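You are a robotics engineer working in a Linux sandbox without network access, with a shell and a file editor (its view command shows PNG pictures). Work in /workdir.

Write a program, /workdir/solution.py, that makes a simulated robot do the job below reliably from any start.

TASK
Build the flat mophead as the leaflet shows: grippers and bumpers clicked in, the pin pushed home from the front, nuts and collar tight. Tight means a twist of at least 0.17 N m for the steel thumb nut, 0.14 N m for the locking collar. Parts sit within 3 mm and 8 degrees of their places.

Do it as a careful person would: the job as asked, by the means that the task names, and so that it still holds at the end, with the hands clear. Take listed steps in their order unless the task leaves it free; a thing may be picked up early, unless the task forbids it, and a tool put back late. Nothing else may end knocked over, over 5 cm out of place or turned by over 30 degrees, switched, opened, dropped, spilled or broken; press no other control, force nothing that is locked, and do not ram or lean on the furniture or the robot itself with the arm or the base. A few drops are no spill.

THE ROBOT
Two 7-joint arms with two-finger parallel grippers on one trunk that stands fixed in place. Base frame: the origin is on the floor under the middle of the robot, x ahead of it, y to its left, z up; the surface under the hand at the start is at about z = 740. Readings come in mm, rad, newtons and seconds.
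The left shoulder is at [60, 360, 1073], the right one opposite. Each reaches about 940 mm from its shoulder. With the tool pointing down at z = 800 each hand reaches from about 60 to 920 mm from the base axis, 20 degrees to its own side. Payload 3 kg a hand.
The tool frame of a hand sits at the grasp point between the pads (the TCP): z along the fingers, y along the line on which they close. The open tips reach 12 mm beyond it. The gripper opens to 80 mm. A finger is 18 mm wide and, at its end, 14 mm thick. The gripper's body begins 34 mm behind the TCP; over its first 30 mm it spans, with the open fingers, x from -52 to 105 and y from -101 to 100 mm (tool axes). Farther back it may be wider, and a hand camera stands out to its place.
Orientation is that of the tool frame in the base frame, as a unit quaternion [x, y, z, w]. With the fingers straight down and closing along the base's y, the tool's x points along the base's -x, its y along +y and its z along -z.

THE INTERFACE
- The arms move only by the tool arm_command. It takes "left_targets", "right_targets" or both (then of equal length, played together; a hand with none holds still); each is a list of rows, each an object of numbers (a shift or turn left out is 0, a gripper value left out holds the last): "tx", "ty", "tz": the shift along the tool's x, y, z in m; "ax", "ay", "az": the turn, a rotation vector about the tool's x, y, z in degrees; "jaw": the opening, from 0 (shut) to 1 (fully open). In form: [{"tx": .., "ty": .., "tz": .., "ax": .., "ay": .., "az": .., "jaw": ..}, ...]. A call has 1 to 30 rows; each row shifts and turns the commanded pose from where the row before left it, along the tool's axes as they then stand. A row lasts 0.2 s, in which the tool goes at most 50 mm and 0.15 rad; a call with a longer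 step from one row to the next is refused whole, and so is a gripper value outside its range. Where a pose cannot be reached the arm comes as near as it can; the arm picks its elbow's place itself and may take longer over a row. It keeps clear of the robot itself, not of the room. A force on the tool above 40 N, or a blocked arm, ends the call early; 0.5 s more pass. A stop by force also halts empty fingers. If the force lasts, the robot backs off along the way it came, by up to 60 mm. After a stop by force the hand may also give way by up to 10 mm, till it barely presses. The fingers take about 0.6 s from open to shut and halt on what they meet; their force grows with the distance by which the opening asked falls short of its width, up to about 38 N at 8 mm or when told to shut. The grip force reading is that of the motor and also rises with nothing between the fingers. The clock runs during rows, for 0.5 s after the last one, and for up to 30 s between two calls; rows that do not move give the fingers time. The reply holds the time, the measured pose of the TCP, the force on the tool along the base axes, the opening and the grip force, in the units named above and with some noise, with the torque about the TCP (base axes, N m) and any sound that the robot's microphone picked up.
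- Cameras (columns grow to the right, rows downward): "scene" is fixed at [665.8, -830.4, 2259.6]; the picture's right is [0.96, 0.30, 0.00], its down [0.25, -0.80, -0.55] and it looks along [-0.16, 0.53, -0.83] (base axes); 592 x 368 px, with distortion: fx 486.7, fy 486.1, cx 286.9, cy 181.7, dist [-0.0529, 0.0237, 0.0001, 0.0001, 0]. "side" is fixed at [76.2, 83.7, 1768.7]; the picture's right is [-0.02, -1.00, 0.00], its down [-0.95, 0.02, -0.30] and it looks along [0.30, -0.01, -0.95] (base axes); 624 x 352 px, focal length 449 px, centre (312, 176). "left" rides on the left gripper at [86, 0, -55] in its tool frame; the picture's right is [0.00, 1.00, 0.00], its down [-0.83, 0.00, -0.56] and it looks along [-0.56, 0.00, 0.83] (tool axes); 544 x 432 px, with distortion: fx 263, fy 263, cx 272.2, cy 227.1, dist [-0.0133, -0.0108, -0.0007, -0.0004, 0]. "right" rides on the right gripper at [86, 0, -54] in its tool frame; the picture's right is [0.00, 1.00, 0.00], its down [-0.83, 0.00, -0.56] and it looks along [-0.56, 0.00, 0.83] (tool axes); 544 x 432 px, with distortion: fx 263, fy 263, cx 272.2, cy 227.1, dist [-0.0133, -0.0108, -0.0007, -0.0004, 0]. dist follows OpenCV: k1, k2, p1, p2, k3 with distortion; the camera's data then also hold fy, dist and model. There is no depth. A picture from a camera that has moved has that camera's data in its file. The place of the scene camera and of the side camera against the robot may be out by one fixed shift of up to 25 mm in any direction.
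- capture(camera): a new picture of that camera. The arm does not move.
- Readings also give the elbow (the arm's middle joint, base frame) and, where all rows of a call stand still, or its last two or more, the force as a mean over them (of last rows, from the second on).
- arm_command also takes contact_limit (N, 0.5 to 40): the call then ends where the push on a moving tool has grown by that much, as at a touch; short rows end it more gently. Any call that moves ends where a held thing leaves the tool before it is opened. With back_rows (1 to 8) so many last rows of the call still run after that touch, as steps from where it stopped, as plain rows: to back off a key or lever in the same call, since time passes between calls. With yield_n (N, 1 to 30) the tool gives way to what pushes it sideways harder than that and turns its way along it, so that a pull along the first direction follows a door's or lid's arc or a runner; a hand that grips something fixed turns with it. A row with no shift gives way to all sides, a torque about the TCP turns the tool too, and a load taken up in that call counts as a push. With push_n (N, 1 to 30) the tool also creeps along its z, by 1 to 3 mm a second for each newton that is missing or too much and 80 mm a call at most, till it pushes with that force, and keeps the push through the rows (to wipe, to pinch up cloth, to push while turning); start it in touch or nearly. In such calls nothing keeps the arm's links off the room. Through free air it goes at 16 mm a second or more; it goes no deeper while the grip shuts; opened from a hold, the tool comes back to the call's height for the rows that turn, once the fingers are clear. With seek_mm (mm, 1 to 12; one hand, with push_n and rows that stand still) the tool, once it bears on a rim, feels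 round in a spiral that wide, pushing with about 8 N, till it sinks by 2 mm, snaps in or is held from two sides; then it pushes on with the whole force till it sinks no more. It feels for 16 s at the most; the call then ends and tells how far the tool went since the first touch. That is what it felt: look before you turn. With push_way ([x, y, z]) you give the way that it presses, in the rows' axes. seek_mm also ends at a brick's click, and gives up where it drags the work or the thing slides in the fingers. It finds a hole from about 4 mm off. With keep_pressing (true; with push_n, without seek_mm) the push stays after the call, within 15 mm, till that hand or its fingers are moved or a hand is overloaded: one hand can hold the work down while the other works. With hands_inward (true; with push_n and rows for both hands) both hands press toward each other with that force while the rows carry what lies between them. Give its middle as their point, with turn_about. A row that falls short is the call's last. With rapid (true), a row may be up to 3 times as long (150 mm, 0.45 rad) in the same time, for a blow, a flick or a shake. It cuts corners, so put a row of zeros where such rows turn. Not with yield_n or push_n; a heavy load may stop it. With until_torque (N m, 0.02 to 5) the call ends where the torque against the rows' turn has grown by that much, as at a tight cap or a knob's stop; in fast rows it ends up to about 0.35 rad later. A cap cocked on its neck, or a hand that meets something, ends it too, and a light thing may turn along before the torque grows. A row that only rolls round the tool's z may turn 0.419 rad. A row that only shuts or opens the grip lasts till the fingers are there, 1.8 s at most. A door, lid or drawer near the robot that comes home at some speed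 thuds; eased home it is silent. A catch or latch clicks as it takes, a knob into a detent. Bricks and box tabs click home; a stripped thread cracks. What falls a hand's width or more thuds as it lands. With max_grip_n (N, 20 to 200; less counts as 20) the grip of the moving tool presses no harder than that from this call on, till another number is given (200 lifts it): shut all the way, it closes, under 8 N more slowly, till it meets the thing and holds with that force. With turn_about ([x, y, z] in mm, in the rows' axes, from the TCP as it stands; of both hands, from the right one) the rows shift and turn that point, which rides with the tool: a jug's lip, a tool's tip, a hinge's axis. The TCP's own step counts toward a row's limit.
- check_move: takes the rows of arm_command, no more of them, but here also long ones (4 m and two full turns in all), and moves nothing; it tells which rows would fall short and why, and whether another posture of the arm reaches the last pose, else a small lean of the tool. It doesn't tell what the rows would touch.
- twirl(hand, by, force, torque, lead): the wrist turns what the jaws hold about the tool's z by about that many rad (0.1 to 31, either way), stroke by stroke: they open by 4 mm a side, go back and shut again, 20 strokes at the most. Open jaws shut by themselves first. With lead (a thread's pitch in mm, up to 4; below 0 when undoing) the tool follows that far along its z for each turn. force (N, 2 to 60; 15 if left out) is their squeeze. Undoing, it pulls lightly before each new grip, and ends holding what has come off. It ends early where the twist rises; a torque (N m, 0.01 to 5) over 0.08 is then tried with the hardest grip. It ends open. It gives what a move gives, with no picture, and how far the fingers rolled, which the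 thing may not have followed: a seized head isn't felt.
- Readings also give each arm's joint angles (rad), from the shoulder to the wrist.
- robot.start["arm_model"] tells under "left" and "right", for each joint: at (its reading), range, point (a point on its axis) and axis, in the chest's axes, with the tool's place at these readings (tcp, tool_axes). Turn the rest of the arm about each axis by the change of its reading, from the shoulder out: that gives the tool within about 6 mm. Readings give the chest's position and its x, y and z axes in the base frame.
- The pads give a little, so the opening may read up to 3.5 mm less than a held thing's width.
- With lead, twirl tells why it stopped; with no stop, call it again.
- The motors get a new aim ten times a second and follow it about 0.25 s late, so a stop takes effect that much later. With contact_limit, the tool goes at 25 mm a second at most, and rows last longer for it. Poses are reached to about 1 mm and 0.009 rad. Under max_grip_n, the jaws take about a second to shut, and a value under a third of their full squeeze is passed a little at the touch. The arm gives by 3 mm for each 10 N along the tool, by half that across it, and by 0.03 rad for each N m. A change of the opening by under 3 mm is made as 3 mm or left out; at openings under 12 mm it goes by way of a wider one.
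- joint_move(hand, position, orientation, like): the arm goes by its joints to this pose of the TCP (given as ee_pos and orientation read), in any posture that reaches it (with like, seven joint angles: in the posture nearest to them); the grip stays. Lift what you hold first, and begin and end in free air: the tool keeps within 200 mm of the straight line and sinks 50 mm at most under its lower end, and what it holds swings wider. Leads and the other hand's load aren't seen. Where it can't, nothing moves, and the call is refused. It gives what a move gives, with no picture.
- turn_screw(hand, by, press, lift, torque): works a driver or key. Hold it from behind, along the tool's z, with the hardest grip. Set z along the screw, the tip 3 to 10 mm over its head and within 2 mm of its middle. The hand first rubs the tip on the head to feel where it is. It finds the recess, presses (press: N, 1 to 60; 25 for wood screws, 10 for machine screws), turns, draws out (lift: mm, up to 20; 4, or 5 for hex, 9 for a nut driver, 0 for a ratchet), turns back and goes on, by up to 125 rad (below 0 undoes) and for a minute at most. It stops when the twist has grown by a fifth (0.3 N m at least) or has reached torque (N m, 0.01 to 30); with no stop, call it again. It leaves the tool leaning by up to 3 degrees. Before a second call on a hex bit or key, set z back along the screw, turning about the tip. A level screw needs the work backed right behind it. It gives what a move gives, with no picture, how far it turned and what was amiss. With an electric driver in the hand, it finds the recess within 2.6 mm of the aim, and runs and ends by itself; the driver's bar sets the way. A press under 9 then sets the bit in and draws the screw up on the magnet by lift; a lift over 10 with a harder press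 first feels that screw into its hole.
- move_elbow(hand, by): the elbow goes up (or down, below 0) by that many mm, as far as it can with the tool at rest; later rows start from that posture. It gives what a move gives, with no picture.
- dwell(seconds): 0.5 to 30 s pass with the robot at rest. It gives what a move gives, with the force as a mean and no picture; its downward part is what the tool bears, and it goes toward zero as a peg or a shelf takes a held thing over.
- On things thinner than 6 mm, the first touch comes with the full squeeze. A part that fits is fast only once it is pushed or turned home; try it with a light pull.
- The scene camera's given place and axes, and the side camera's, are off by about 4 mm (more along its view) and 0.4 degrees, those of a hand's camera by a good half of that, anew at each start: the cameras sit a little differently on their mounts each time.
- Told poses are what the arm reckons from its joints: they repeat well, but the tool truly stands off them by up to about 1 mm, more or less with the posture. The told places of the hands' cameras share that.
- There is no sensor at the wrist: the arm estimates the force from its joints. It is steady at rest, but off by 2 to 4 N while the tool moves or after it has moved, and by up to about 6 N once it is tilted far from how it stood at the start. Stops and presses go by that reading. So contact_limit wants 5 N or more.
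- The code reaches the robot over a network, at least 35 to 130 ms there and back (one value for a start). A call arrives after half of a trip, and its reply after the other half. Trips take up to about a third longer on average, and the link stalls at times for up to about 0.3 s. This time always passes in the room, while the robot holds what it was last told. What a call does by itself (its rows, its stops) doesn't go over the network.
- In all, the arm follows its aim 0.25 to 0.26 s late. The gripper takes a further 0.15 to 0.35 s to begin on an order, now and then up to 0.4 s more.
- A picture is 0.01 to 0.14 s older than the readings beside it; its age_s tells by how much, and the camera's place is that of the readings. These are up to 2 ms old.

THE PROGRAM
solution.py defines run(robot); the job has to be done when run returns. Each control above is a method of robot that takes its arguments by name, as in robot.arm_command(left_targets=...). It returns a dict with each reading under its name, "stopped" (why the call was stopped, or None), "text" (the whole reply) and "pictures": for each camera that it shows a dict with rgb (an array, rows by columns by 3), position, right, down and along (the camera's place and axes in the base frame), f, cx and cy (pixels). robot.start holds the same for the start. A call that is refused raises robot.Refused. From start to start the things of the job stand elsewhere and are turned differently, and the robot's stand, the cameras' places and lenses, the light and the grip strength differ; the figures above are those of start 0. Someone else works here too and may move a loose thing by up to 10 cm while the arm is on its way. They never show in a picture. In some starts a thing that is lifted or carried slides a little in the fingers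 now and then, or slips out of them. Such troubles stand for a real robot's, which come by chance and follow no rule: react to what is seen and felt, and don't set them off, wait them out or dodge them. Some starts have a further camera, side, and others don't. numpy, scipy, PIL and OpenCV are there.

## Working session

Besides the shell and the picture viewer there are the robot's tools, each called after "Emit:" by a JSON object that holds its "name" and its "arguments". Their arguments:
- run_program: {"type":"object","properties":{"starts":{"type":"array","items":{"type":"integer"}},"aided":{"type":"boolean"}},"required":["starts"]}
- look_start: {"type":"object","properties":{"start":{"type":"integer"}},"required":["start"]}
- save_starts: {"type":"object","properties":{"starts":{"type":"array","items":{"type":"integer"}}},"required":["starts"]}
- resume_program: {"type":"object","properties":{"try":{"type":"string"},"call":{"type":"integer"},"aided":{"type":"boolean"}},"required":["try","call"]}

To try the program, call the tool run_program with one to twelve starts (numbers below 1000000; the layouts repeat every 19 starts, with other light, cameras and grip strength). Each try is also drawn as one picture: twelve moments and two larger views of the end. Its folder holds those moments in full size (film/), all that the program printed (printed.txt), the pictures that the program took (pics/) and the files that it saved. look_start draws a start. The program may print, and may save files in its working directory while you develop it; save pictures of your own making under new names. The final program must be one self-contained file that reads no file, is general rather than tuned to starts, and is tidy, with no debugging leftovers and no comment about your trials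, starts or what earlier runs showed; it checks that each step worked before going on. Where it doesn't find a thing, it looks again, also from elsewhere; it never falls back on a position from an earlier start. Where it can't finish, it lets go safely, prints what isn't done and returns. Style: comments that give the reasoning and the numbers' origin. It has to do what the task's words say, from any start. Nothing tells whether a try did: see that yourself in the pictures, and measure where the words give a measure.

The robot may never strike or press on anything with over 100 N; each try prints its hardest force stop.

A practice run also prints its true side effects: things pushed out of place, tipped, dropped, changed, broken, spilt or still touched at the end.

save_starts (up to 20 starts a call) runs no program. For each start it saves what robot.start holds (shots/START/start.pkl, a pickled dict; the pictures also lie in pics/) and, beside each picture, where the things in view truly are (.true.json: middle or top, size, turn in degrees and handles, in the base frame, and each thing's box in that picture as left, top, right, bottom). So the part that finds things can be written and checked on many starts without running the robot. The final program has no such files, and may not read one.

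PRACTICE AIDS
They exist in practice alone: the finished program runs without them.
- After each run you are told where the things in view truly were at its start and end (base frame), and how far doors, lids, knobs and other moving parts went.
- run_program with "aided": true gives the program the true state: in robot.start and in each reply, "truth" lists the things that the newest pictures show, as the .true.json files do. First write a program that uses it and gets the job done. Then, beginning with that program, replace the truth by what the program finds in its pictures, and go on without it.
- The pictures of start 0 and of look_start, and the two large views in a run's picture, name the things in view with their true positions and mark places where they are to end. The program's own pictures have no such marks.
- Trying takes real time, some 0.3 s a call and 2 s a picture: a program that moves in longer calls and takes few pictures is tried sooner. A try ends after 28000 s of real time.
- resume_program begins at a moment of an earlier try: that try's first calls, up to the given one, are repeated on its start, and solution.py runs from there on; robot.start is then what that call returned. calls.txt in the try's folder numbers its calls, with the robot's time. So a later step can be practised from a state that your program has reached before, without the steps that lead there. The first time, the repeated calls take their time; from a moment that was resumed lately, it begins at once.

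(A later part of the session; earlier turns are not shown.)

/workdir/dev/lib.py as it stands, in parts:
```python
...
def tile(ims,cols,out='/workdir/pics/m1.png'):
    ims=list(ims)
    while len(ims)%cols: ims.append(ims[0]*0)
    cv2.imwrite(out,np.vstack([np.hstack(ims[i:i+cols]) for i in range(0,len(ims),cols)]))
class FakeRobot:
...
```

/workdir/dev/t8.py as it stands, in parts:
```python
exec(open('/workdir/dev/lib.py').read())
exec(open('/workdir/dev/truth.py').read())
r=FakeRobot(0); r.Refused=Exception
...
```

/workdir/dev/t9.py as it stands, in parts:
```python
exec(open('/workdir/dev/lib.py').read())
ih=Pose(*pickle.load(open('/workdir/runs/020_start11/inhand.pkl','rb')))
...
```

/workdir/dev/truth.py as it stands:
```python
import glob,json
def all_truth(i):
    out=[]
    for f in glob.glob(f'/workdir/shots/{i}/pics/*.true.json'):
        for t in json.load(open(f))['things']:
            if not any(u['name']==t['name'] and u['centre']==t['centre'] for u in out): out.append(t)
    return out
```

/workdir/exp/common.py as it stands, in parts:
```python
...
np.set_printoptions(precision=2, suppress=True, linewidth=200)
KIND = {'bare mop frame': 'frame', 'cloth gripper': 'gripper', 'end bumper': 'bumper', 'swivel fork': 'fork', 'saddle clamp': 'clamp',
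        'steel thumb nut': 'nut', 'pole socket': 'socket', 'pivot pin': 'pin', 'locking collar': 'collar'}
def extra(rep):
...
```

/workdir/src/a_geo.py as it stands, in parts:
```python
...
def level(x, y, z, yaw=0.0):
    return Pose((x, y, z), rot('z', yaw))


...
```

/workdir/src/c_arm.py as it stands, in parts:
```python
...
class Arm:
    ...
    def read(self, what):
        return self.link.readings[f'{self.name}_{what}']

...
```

```bash
cd /workdir; for i in 4 5 6 7 8 9 10 11 12 13 14 15; do echo "#### e$i"; cat exp/e$i.py; done
```

```text
#### e4
START = 11
def run(robot):
    link, L, R = setup(robot)
    frame = true_poses(robot.start, 'frame')[0]
    park(R)
    yaw = wrap(frame.yaw + 90, 180)
    for g, (s, t) in zip(true_poses(robot.start, 'gripper'), CORNERS):
        frame = mount(L, 'gripper', level(*g.p, yaw), [downward((0, 0, 18))], [level(s * RING_X, t * RING_Y, PLATE, 90)], frame, 50, 4, 25, (4, 4, 1, 0, 0, 0))
    for b in sorted(true_poses(robot.start, 'bumper'), key=lambda p: -p.p[1]):
        arm = L if b.p[1] > 0 else R
        print('==== bumper')
        frame = mount(arm, 'bumper', b, [downward((0, 0, 15), y) for y in (90, -90)], [level(-arm.side * PEG_X, 0, PLATE, y) for y in (0, 180)], frame, 50, 7, 30, release=38)
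        park(arm)
    print('==== fork')
    frame = mount(L, 'fork', true_poses(robot.start, 'fork')[0], [downward((0, 0, 39), y) for y in (0, 180)], [level(0, 0, PLATE, y) for y in (0, 180)], frame, 50, 12, 10)
#### e5
START = 11
def run(robot):
    link, L, R = setup(robot)
    frame = level(489, 13, 740, -89)
    L.jaw(0)
    for name, at, h in [('b', (-PEG_X, 0), 27), ('g', (-RING_X, RING_Y), 26), ('g', (RING_X, RING_Y), 26), ('g', (RING_X, -RING_Y), 26), ('b', (PEG_X, 0), 27)]:
        top = downward(frame((*at, h + 12 + 4)), 1)
        jump(L, top.raised(50), None); L.line(top)
        say('touch ' + name, L, L.line(top.raised(-10), stride=1, contact_limit=5))
        for n in (10, 14, 18, 22, 26, 30):
            rep = L.rows([STILL] * 6, push_n=n)
            if 'heard' in rep['text'] or n == 30: say(f'push {n}', L, rep); break
        L.line(top.raised(60))
    built = [(SHAPES['fork'], level(0, 0, PLATE))]
    for c, s in zip([level(613, 186, 740, 28), level(605, 82, 740, -60)], SIDES):
        print('==== clamp')
        frame = mount(L, 'clamp', c, [downward((CLAMP_HOLE * 0, 0, 15), y) for y in (0, 180)], [level(s * (STUD_X - CLAMP_HOLE), 0, BLOCK_TOP - 6, 0 if s > 0 else 180)], frame, 50, 28, 8, built=built)
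#### e6
START = 11
def run(robot):
    link, L, R = setup(robot)
    frame = level(489, 12.7, 740, -88.7)
    park(L)
    built = [(SHAPES['fork'], level(0, 0, PLATE))]
    frame = mount(R, 'clamp', level(605, 82, 740, -60), [downward((0, 0, 15), y) for y in (0, 180)], [level(-(STUD_X - CLAMP_HOLE), 0, BLOCK_TOP - 6.5, 180)], frame, 50, 28, 8, built=built)
    built += [(SHAPES['clamp'], level(s * (STUD_X - CLAMP_HOLE), 0, 17.5, 90 - 90 * s)) for s in SIDES]
    print('==== nut')
    arm = R
    inhand = pick(arm, 'nut', level(400, -122, 740, 0), downward((0, 0, 15)), 45, (4, 4, 1, 0, 0, 0))
    seat = level(STUD_X, 0, STUD_TOP, 90)
    goal = frame @ seat @ inhand.inv
    jump(arm, goal.raised(50), None)
    frame, _ = hover_fit(arm, 'nut', inhand, frame, built)
    arm.line(goal.raised(12), rest=1)
    frame, inhand = hover_fit(arm, 'nut', inhand, frame, built)
    frame = level(*frame.p[:2], 740, frame.yaw)
    goal = frame @ seat @ inhand.inv
    print('goal', goal)
    arm.line(goal.raised(4), stride=3)
    say('touch', arm, arm.line(goal.raised(-18), stride=1, contact_limit=5))
    keep(arm.look(), 'touch')
    print(arm.joints)
    for i in range(4):
        rep = link.call('twirl', hand='right', by=6.3, force=15, torque=0.25, lead=1.5)
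        say('twirl', arm, rep); print('   ', extra(rep)); print(arm.joints)
        keep(arm.look(), 'twirl')
#### e7
START = 11
def run(robot):
    link, L, R = setup(robot)
    print('L', L.pose)
    frame = level(487, 10, 740, -89)
    arm = R
    def see():
        v = arm.look(); keep(v, 'nut')
        f = fit_shape([v], [Hole('z', (0, 0), 3, (13.7, 13.8)), Round('z', (0, 0), 12, (3, 13.8))], level(488, -54, 776, 0), (2, 2, 2, 0, 0, 0))
        print('nut', f.pose, f.share, f.spread)
        return f.pose
    n = see()
    arm.line(downward((*n.p[:2], 740 + 34.5 + 15.5), 0), rest=1)
    say('centre', arm, link.readings)
    for i in range(3):
        rep = link.call('twirl', hand='right', by=9, force=10, torque=0.25, lead=0.0)
        say('twirl', arm, rep); print('   ', extra(rep))
        see()
        if rep['stopped']: break
    print(rep['text'])
#### e8
START = 11
def run(robot):
    link, L, R = setup(robot)
    arm = R
    def tell():
        rep = link.call('capture', camera='right')
        print('    ', [(t['name'][-5:], t['centre'], t['yaw']) for t in truths(rep) if t['name'][-3:] in ('nut', 'ame')][:2])
    arm.line(downward((487.3, -56, 790), 30), rest=1)
    for shut in (0, 1):
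        if shut: arm.jaw(0)
        out = []
        for k in range(8):
            arm.rows([{'az': 3.0}] + [STILL] * 2)
            out.append(arm.read('moment')[2])
        print(shut, out, arm.pose, arm.width, arm.read('gripper_force')); tell()
    for tq in (0.1, 0.15, 0.2, 0.25, 0.3):
        arm.jaw(32); arm.line(downward(arm.pose.p, 20), rest=1); arm.jaw(0)
        m0 = arm.read('moment')[2]
        rep = arm.rows([{'az': 2.0}] * 20, until_torque=tq)
        print(tq, m0, arm.pose, arm.read('moment')[2], extra(rep)[:100])
    tell()
#### e9
START = 11
def run(robot):
    link, L, R = setup(robot)
    arm = R
    arm.line(arm.pose.raised(120))
    frame = level(487, 8, 740, -90)
    built = [(SHAPES['fork'], level(0, 0, PLATE))] + [(SHAPES['clamp'], level(s * (STUD_X - CLAMP_HOLE), 0, 17.5, 90 - 90 * s)) for s in SIDES]
    rough = level(658, -37, 740, -1)
    grip = downward((0, 0, 72), 0)
    inhand = pick(arm, 'socket', rough, grip, 60, (4, 4, 1, 0, 0, 8))
    seat = level(0, 0, PLATE + FORK_FLOOR, 180)
    goal = frame @ seat @ inhand.inv
    jump(arm, goal.raised(70), None)
    fork = frame @ level(0, 0, PLATE)
    for h in (70, 36):
        arm.line(goal.raised(h), rest=1)
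        v = arm.look(); keep(v, 'hover')
        fh = fit_shape([v], SHAPES['socket'], v.tool @ inhand, (1, 1, 0.5, 1, 1, 2))
        ff = fit_shape([v], SHAPES['fork'], fork, (3, 3, 1, 1, 0.3, 1), [(SHAPES['socket'], fh.pose)] + [(s, frame @ p) for s, p in built[1:]])
        print('fork', ff.pose, round(ff.share, 2), ff.count, ff.spread, 'held', inhand.to(v.tool.inv @ fh.pose), round(fh.share, 2), fh.count, fh.spread)
        fork = ff.pose; inhand = v.tool.inv @ fh.pose
        goal = level(*fork.p[:2], 750, fork.yaw) @ level(0, 0, FORK_FLOOR, 180) @ inhand.inv
    print('goal', goal)
    arm.line(goal.raised(30), stride=3)
    say('touch', arm, arm.line(goal.raised(-4), stride=1.5, contact_limit=5))
    keep(arm.look(), 'touch')
    if arm.pose.p[2] > goal.p[2] + 2: say('seek', arm, arm.rows([STILL] * 10, push_n=8, seek_mm=3))
    keep(arm.look(), 'touch')
    arm.jaw(60)
    keep(arm.look(), 'open')
    arm.line(arm.pose.raised(50))
    jump(arm, downward((440, 8, 860), 0, 20))
    keep(arm.look(), 'front')
    jump(arm, downward((420, 8, 800), 0, 30))
    keep(arm.look(), 'front')
#### e10
START = 11
def run(robot):
    link, L, R = setup(robot)
    R.line(R.pose.raised(80)); park(R)
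    arm = L
    d = np.array([np.cos(np.radians(203)), np.sin(np.radians(203))])
    pin = lying(*(np.array([388, -49]) - 7.5 * d), 203, 7.0)
    above = downward((*pin((-8, 0, 0))[:2], 740 + 60), 23)
    jump(arm, above.raised(100), None); arm.line(above); arm.jaw(40)
    v = arm.look(); keep(v, 'pin')
    f = fit_shape([v], SHAPES['pin'], pin, (4, 4, 1, 0, 2, 6))
    print('pin', f.pose, f.share, f.count, f.spread)
    grasp = downward((*f.pose((-8, 0, 0))[:2], 740 + 14.5), f.pose.yaw + 180)
    say('down', arm, arm.line(grasp, rest=1)); say('shut', arm, arm.jaw(0))
    v = arm.look(); keep(v, 'held')
    f = fit_shape([v], SHAPES['pin'], f.pose, (2, 2, 1, 0, 2, 3))
    print('pin', f.pose, f.share, f.count, f.spread); inhand = v.tool.inv @ f.pose
    arm.line(grasp.raised(150))
    spot = downward((450, 300, 740 + 14.5), 0)
    jump(arm, spot.raised(100), None); arm.line(spot.raised(4))
    say('set', arm, arm.line(spot.raised(-3), stride=1, contact_limit=5))
    pin = arm.pose @ inhand
    arm.jaw(40); arm.line(spot.raised(45))
    v = arm.look(); keep(v, 'pin')
    f = fit_shape([v], SHAPES['pin'], pin, (3, 3, 1, 0, 2, 6))
    print('pin', pin, f.pose, f.share, f.count, f.spread); pin = f.pose
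    grasp = downward((*pin((-15.5, 0, 0))[:2], 740 + 16.5), pin.yaw + 180, -40)
    arm.line(grasp.raised(40), rest=1)
    v = arm.look(); keep(v, 'pin')
    f = fit_shape([v], SHAPES['pin'], pin, (3, 3, 1, 0, 2, 6))
    print('pin', f.pose, f.share, f.count, f.spread); pin = f.pose
    grasp = downward((*pin((-16.5, 0, 0))[:2], 740 + 16.5), pin.yaw + 180, -40)
    arm.line(grasp.raised(6))
    say('down', arm, arm.line(grasp.raised(-4), stride=1, contact_limit=5))
    arm.line(arm.pose.raised(1.2), rest=1)
    say('shut', arm, arm.jaw(0))
    v = arm.look(); keep(v, 'held')
    f = fit_shape([v], SHAPES['pin'], pin, (2, 2, 1, 0, 2, 3))
    inhand = v.tool.inv @ f.pose
    print('pin', f.pose, f.share, f.count, f.spread, inhand.p, turn_of(inhand.R))
    arm.line(arm.pose.raised(150))
    v = arm.look(); keep(v, 'lifted')
    f = fit_shape([v], SHAPES['pin'], v.tool @ inhand, (2, 2, 1, 0, 2, 3))
    print('lifted', inhand.to(v.tool.inv @ f.pose), f.share)
    frame = level(487, 8, 740, -90)
    seat = level(0, -CHEEK, PLATE + FORK_HOLE, 90)
    goal = frame @ seat @ Pose((-70, 0, 0)) @ inhand.inv
    jump2(arm, goal.raised(140), 'flip')
    arm.line(goal, rest=1)
    v = arm.look(); keep(v, 'before')
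    f = fit_shape([v], SHAPES['pin'], v.tool @ inhand, (2, 2, 1, 0, 2, 3))
    print('there', inhand.to(v.tool.inv @ f.pose), f.share)
    pickle.dump((inhand.p, inhand.R), open('inhand.pkl', 'wb'))
#### e11
START = 11
def run(robot):
    link, L, R = setup(robot)
    arm = L
    inhand = Pose(*pickle.load(open('/workdir/exp/ih.pkl', 'rb')))
    fork = level(486.3, 8, 750, -90)
    seat = level(0, -CHEEK, FORK_HOLE, 90)
    def at(gap): return fork @ seat @ Pose((-gap, 0, 0)) @ inhand.inv
    def tell():
        rep = link.call('capture', camera='left')
        print('    ', [(t['name'][-5:], t['centre'], t['yaw'], t['tilt']) for t in truths(rep) if t['name'][-3:] in ('pin', 'ame', 'ket', 'ork')])
    for gap in (52, 42):
        arm.line(at(gap), rest=1)
        v = arm.look(); keep(v, 'before')
        fp = fit_shape([v], SHAPES['pin'], v.tool @ inhand, (1, 1, 0.3, 0, 0.3, 1))
        ff = fit_shape([v], SHAPES['fork'], fork, (2, 2, 1, 0.3, 0.3, 1), [(SHAPES['pin'], fp.pose), (SHAPES['socket'], fork @ level(0, 0, FORK_FLOOR))])
        print('pin', inhand.to(v.tool.inv @ fp.pose), fp.share, 'fork', ff.pose, ff.share, ff.count, ff.spread)
        inhand = v.tool.inv @ fp.pose; fork = level(*ff.pose.p, ff.pose.yaw)
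    arm.line(at(36), rest=1)
    def where(): return ((fork @ seat).inv @ arm.pose @ inhand).p
    print(where())
    say('in', arm, arm.line(at(-3), stride=1.5, contact_limit=5)); print(where()); tell(); keep(arm.look(), 'in')
    say('in', arm, arm.line(at(-3), stride=1.5, contact_limit=8)); print(where()); tell(); keep(arm.look(), 'in')
#### e12
START = 11
def run(robot):
    link, L, R = setup(robot)
    arm = L
    inhand = Pose(*pickle.load(open('/workdir/exp/ih.pkl', 'rb'))).nudged(np.array([0.8, 0.4, 0.3, 0, 0, 0]))
    fork = level(487.2, 8.4, 750, -89.8)
    frame = level(487, 8, 740, -90)
    seat = level(0, -CHEEK, FORK_HOLE, 90)
    def at(gap): return fork @ seat @ Pose((-gap, 0, 0)) @ inhand.inv
    def where(): return ((fork @ seat).inv @ arm.pose @ inhand).p
    def tell():
        rep = link.call('capture', camera='left')
        print('    ', where(), [(t['name'][-5:], t['centre'], t['yaw'], t['tilt']) for t in truths(rep) if t['name'][-3:] in ('pin', 'ame', 'ket', 'ork')])
    R.jaw(0)
    press = downward(frame((128, 22, 25 + 12)), 180)
    jump(R, press.raised(120), 'helper'); say('low', R, R.line(press.raised(4)))
    say('touch', R, R.line(press.raised(-4), stride=1.5, contact_limit=5))
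    say('press', R, R.rows([STILL] * 8, push_n=30, keep_pressing=True))
    tell()
    way = (inhand.R[:, 0]).tolist()
    for n in (4, 8, 12, 16, 20, 25):
        rep = arm.rows([STILL] * 8, push_n=n, push_way=way)
        say(f'push {n}', arm, rep); print('    R', R.pose, R.force); tell()
        if 'heard' in rep['text']: break
    keep(arm.look(), 'in')
#### e13
START = 11
def run(robot):
    link, L, R = setup(robot)
    arm = L
    inhand = Pose(*pickle.load(open('/workdir/exp/ih.pkl', 'rb'))).nudged(np.array([0.8, 0.4, 0.3, 0, 0, 0]))
    fork = level(487.2, 8.4, 750, -89.8)
    seat = level(0, -CHEEK, FORK_HOLE, 90)
    def where(): return ((fork @ seat).inv @ arm.pose @ inhand).p
    def tell(tag, rep):
        r = link.call('capture', camera='left')
        T = {t['name'][-3:]: t for t in truths(r)}
        print(tag, where(), arm.force, 'pin-fork', np.subtract(T['pin']['centre'], T['ork']['centre']), 'fork', T['ork']['centre'], T['ork']['tilt'], 'sock', T['ket']['tilt'], extra(rep)[:60])
    way = inhand.R[:, 0]
    keep(arm.look(), 'home')
    for d in [-2] * 9 + [2] * 9:
        tell(d, arm.rows([as_row(np.r_[way * d, 0, 0, 0])] + [STILL] * 2))
#### e14
START = 11
def run(robot):
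    link, L, R = setup(robot)
    inhand = Pose(*pickle.load(open('/workdir/exp/ih.pkl', 'rb')))
    way = inhand.R[:, 0]
    def tell(tag, hand='left'):
        r = link.call('capture', camera=hand)
        print('   ', tag, [(t['name'][-5:], t['centre'], t['yaw'], t['tilt']) for t in truths(r) if t['name'][-3:] in ('pin', 'ame', 'ket', 'ork', 'lar')])
    say('ease', L, L.rows([as_row(np.r_[way * -3, 0, 0, 0])] + [STILL] * 2)); tell('ease')
    L.jaw(30); tell('open')
    L.line(L.pose.moved((-30, 0, 0))); keep(L.look(), 'home'); tell('back')
    L.line(L.pose.moved((-30, 0, 150)))
    park(L)
    R.line(R.pose.raised(130)); tell('helper off', 'right')
    arm = R
    inhand = pick(arm, 'collar', level(654, -103, 740, 0), downward((0, 0, 19)), 65, (4, 4, 1, 0, 0, 0))
    socket = level(489, 8, 740 + PLATE + FORK_FLOOR, -90)
    goal = socket @ level(0, 0, SOCKET_TOP, 90) @ inhand.inv
    arm.line(arm.pose.at_height(930))
    jump(arm, goal.raised(45), None)
    for h in (45, 12):
        arm.line(goal.raised(h), rest=1)
        v = arm.look(); keep(v, 'hover')
        fh = fit_shape([v], SHAPES['collar'], v.tool @ inhand, (1, 1, 0.5, 1, 1, 0))
        ff = fit_shape([v], SHAPES['socket'], socket, (3, 3, 1, 1, 1, 1), [(SHAPES['collar'], fh.pose), (SHAPES['fork'], socket @ level(0, 0, -FORK_FLOOR))])
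        print('socket', ff.pose, ff.pose((0, 0, SOCKET_TOP)), round(ff.share, 2), ff.count, ff.spread, 'held', inhand.to(v.tool.inv @ fh.pose), round(fh.share, 2), fh.count, fh.spread)
        socket = ff.pose; inhand = v.tool.inv @ fh.pose
        goal = level(*socket((0, 0, SOCKET_TOP)), 0) @ inhand.inv
    print('goal', goal)
    arm.line(goal.raised(4), stride=3)
    say('touch', arm, arm.line(goal.raised(-18), stride=1, contact_limit=5)); tell('touch', 'right')
    keep(arm.look(), 'touch')
    for i in range(8):
        rep = link.call('twirl', hand='right', by=6.3, force=10, torque=0.2, lead=3)
        say('twirl', arm, rep); tell('', 'right')
        keep(arm.look(), 'twirl')
        if rep['stopped']: break
#### e15
START = 11
def run(robot):
    link, L, R = setup(robot)
    arm = R
    def tell():
        rep = link.call('capture', camera='right')
        print('    ', [(t['name'][-5:], t['centre'], t['yaw']) for t in truths(rep) if t['name'][-3:] in ('lar', 'ame', 'ket')])
    for tq in (0.2, 0.25, 0.3, 0.4, 0.5, 0.7):
        arm.line(downward((490, 8, 866), 30), rest=1)
        rep = link.call('twirl', hand='right', by=0.6, force=15, torque=tq, lead=3)
        say(f'twirl {tq}', arm, rep)
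        tell()
```

View /workdir/start0/pics/000_side.png

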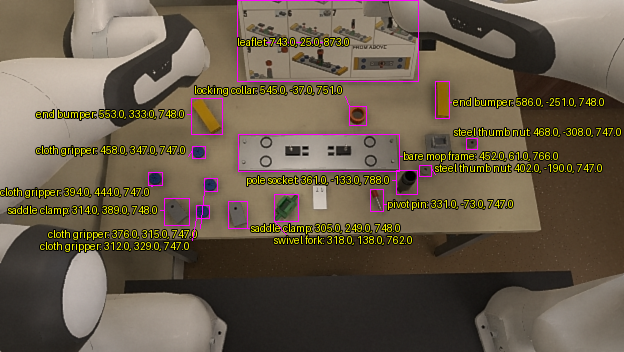

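View /workdir/start0/pics/000_scene.png

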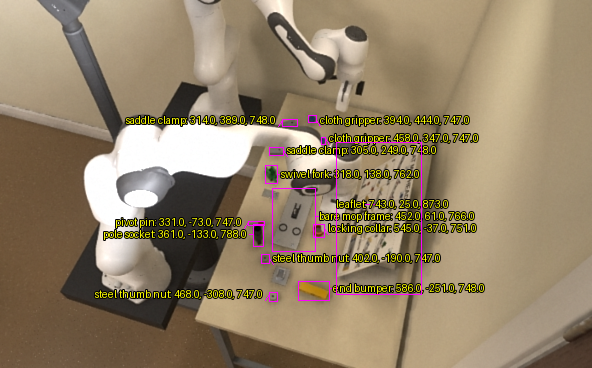

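```bash
cd /workdir && cat > dev/u1.py <<'EOF'
exec(open('/workdir/dev/lib.py').read()); exec(open('/workdir/dev/truth.py').read())
t=all_truth(0); print(t[0]); print([x for x in t if 'leaf' in x['name']]); print(set(x['name'] for i in range(19) for x in all_truth(i)))
ims=[]
for i in range(19):
    im=np.full((330,480,3),230,np.uint8)
    def px(x,y): return (int(240-y*0.42+20),int(330-(x-230)*0.42))
    for t in all_truth(i):
        c=t['centre']; s=t['size']
        P=level(c[0],c[1],0,t['yaw'])([[a*s[0]/2,b*s[1]/2,0] for a,b in ((1,1),(1,-1),(-1,-1),(-1,1))])
        col={'cloth gripper':(255,0,0),'end bumper':(0,200,230),'swivel fork':(0,150,0),'pivot pin':(0,0,255),'locking collar':(0,0,160),'pole socket':(0,0,0),'steel thumb nut':(200,0,200),'saddle clamp':(100,100,100)}.get(t['name'],(160,160,160))
        cv2.fillPoly(im,[np.array([px(*p[:2]) for p in P])],col)
    r=FakeRobot(i).start
    for h in ('left','right'): cv2.circle(im,px(*r[h+'_ee_pos'][:2]),4,(0,0,0),1)
    cv2.putText(im,f"{i} z{r['left_ee_pos'][2]:.0f},{r['right_ee_pos'][2]:.0f} {'S' if 'side' in r['pictures'] else ''} ch{np.round(r['chest position'])}",(3,12),0,0.4,(0,0,0),1); cv2.rectangle(im,(0,0),(479,329),(0,0,0),1)
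    ims.append(im)
tile(ims,4)
EOF
python3 dev/u1.py
```

```text
{'name': 'bare mop frame', 'centre': [452.0, 61.0, 766.0], 'size': [380.0, 90.0, 52.0], 'yaw': -91.0, 'tilt': 0, 'foot_top_z': [740.0, 791.0], 'box': [238, 134, 399, 171]}
[{'name': 'leaflet', 'centre': [743.0, 25.0, 873.0], 'size': [420.0, 193.0, 265.0], 'yaw': -90.0, 'tilt': 0, 'foot_top_z': [740.0, 1005.0], 'box': [237, 0, 418, 81]}]
{'pin rest', 'locking collar', 'pole socket', 'socket stand', 'bare mop frame', 'swivel fork', 'pivot pin', 'cloth gripper', 'steel thumb nut', 'saddle clamp', 'end bumper', 'leaflet'}
```

View /workdir/pics/m1.png

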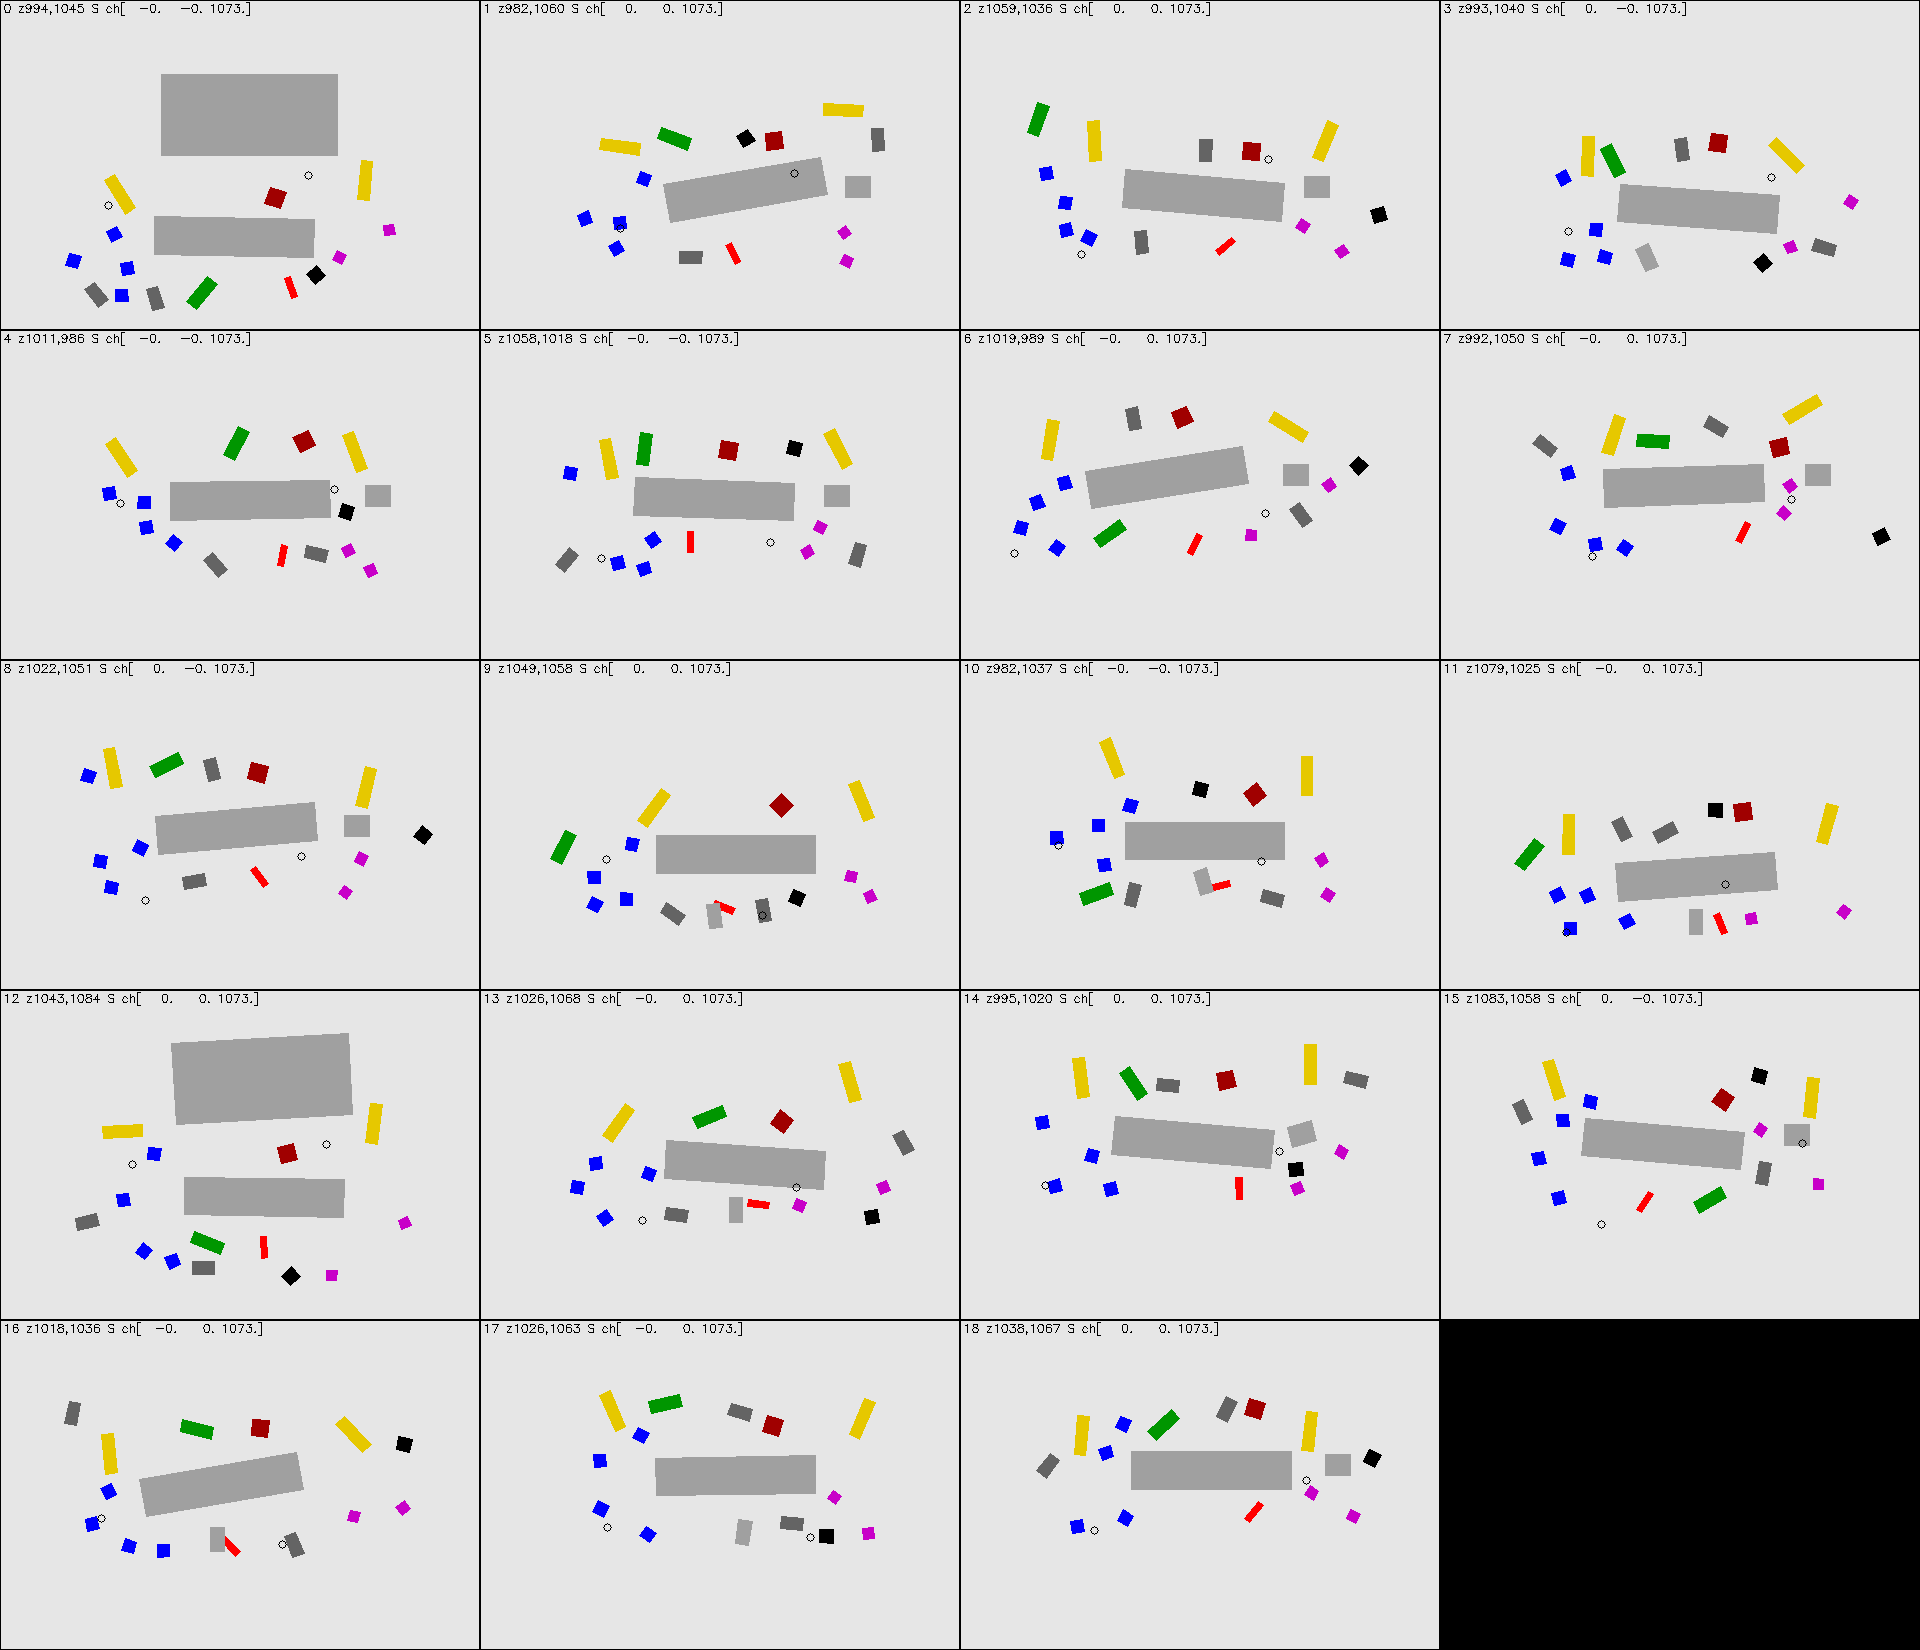

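```bash
cd /workdir && grep -l twirl runs/*/printed.txt; for f in $(grep -l twirl runs/*/printed.txt | head -4); do echo "## $f"; grep -A2 "^twirl" $f | cut -c1-330 | head -14; done
```

```text
runs/015_start11/printed.txt
runs/016_start11/printed.txt
runs/017_start11/printed.txt
runs/024_start11/printed.txt
runs/025_start11/printed.txt
## runs/015_start11/printed.txt
twirl: t416.2 (490.1, -52.8, 800.3; yaw -0.5, lean 0.4) F[-0.4  0.5  1.2] M[-0.05 -0.07  0.04] w37.6 g0.0 fingers rolled: 6.301 | strokes: 4
    fingers rolled: 6.301 | strokes: 4
[ 0.65  0.44 -0.02  2.28  0.02  0.43  0.62]
twirl: t446.7 (490.1, -53.4, 799.4; yaw -1.7, lean 0.6) F[ 0.  -0.5  0.3] M[ 0.   -0.12  0.08] w37.6 g0.0 fingers rolled: 6.301 | strokes: 4
    fingers rolled: 6.301 | strokes: 4
[ 0.67  0.44 -0.05  2.28  0.05  0.43  0.61]
twirl: t476.6 (489.0, -54.1, 799.1; yaw -3.4, lean 0.9) F[0.9 0.6 0.5] M[-0.14  0.14  0.23] w37.6 g0.1 fingers rolled: 6.301 | strokes: 4
    fingers rolled: 6.301 | strokes: 4
[ 0.71  0.44 -0.08  2.28  0.08  0.44  0.62]
twirl: t506.8 (489.5, -54.2, 798.5; yaw -5.0, lean 0.9) F[0.9 0.  1.4] M[-0.03  0.19  0.14] w37.6 g0.1 fingers rolled: 6.301 | strokes: 4
    fingers rolled: 6.301 | strokes: 4
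[ 0.74  0.45 -0.11  2.28  0.09  0.44  0.65]
## runs/016_start11/printed.txt
twirl: t548.4 (489.0, -55.1, 789.4; yaw 23.5, lean 0.4) F[1.8 0.  0.5] M[-0.11  0.26  0.02] w38.0 g0.0 fingers rolled: 9.006 | strokes: 5
    fingers rolled: 9.006 | strokes: 5
nut (489.9, -55.4, 773.9; yaw -0.0, lean 0.0) 0.7899268865585327 [0.34 0.16 0.26 0.   0.   0.  ]
twirl: t606.0 (487.0, -55.8, 790.0; yaw -43.5, lean 0.5) F[-0.2  0.3 -0.5] M[-0.09  0.12 -0.04] w37.6 g0.1 fingers rolled: 7.069 | strokes: 8 | stopped: the twist at the wrist rose to the torque asked for
    fingers rolled: 7.069 | strokes: 8 | stopped: the twist at the wrist rose to the torque asked for
nut (488.0, -56.2, 773.6; yaw 0.0, lean 0.0) 0.7091314196586609 [0.3  0.28 0.28 0.   0.   0.  ]
## runs/017_start11/printed.txt
twirl 0.17: t621.9 (487.2, -56.0, 790.3; yaw -14.4, lean 0.0) F[ 0.7 -0.3  0.2] M[-0.01  0.24  0.07] w38.0 g0.2 fingers rolled: 0.192 | strokes: 2 | stopped: the twist at the wrist rose to the torque asked for
     [('frame', [486.0, 9.0, 766.0], -90.0), ('b nut', [487.0, -55.0, 781.0], -27.0), ('b nut', [416.0, -343.0, 747.0], 142.0)]
twirl 0.25: t632.6 (487.8, -56.2, 790.0; yaw -86.1, lean 0.2) F[-0.3 -0.3  0.3] M[0.08 0.12 0.1 ] w38.3 g0.1 fingers rolled: 1.501 | strokes: 2
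     [('frame', [486.0, 9.0, 766.0], -90.0), ('b nut', [486.0, -55.0, 781.0], -27.0), ('b nut', [416.0, -343.0, 747.0], 142.0)]
twirl 0.35: t644.4 (486.5, -56.9, 790.3; yaw -86.1, lean 0.4) F[ 0.5  1.  -0.4] M[-0.1   0.15  0.1 ] w38.3 g0.1 fingers rolled: 1.501 | strokes: 2
     [('frame', [486.0, 8.0, 766.0], -90.0), ('b nut', [486.0, -56.0, 781.0], -28.0), ('b nut', [416.0, -343.0, 747.0], 142.0)]
twirl 0.5: t656.1 (486.3, -57.9, 790.0; yaw -85.7, lean 0.4) F[-0.3 -0.6  0. ] M[0.03 0.06 0.02] w38.6 g0.3 fingers rolled: 1.501 | strokes: 2
     [('frame', [486.0, 8.0, 766.0], -90.0), ('b nut', [486.0, -56.0, 781.0], -28.0), ('b nut', [416.0, -343.0, 747.0], 142.0)]
twirl 0.7: t667.7 (486.0, -58.1, 790.3; yaw -85.9, lean 0.2) F[ 0.3  0.3 -0.9] M[-0.04 -0.01  0.09] w38.3 g0.1 fingers rolled: 1.501 | strokes: 2
     [('frame', [486.0, 7.0, 766.0], -90.0), ('b nut', [485.0, -57.0, 781.0], -28.0), ('b nut', [416.0, -343.0, 747.0], 142.0)]
twirl 1.0: t679.1 (485.5, -58.6, 790.3; yaw -85.9, lean 0.1) F[ 1.1 -0.7  0.2] M[0.09 0.25 0.02] w38.3 g0.1 fingers rolled: 1.501 | strokes: 2
     [('frame', [486.0, 7.0, 766.0], -91.0), ('b nut', [485.0, -57.0, 781.0], -29.0), ('b nut', [416.0, -343.0, 747.0], 142.0)]
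## runs/024_start11/printed.txt
twirl: t790.0 (490.4, 7.8, 872.3; yaw -0.9, lean 0.6) F[0.4 0.2 0.7] M[0.1  0.13 0.18] w60.1 g0.0 fingers rolled: 6.301 | strokes: 4
     [('frame', [490.0, 9.0, 766.0], -90.0, 0), (' fork', [490.0, 9.0, 772.0], 89.0, 0), ('ocket', [490.0, 8.0, 816.0], 87.0, 0), ('t pin', [481.0, 8.0, 784.0], -77.0, 79), ('ollar', [490.0, 8.0, 863.0], 98.0, 0)]
twirl: t821.1 (490.2, 6.8, 870.5; yaw -1.7, lean 1.1) F[0.5 0.3 0.2] M[0.02 0.2  0.13] w59.7 g0.1 fingers rolled: 6.301 | strokes: 4
     [('frame', [490.0, 9.0, 766.0], -90.0, 0), (' fork', [490.0, 9.0, 772.0], 89.0, 0), ('ocket', [490.0, 9.0, 816.0], 87.0, 0), ('t pin', [481.0, 8.0, 784.0], -77.0, 79), ('ollar', [490.0, 9.0, 860.0], 101.0, 0)]
twirl: t860.1 (490.8, 6.7, 868.6; yaw 52.4, lean 1.1) F[ 0.1 -0.2 -0.4] M[0.21 0.09 0.19] w58.4 g0.0 fingers rolled: 5.568 | strokes: 5 | stopped: the twist at the wrist rose to the torque asked for
     [('frame', [490.0, 9.0, 766.0], -90.0, 0), (' fork', [490.0, 9.0, 772.0], 89.0, 0), ('ocket', [490.0, 9.0, 816.0], 89.0, 0), ('t pin', [481.0, 8.0, 784.0], -77.0, 79), ('ollar', [490.0, 9.0, 857.0], 100.0, 0)]
```

```bash
cd /workdir && python3 - <<'EOF'
exec(open('/workdir/dev/lib.py').read())
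ims=[]
for i in range(19):
    p=FakeRobot(i).start['pictures']['left' if i%2 else 'right']['rgb']
    im=cv2.rotate(cv2.resize(p[:,:,::-1],(380,302),interpolation=cv2.INTER_AREA),cv2.ROTATE_180); cv2.putText(im,str(i),(3,14),0,0.5,(0,0,255),1); ims.append(im)
tile(ims,5)
EOF
```

```text
(no output)
```

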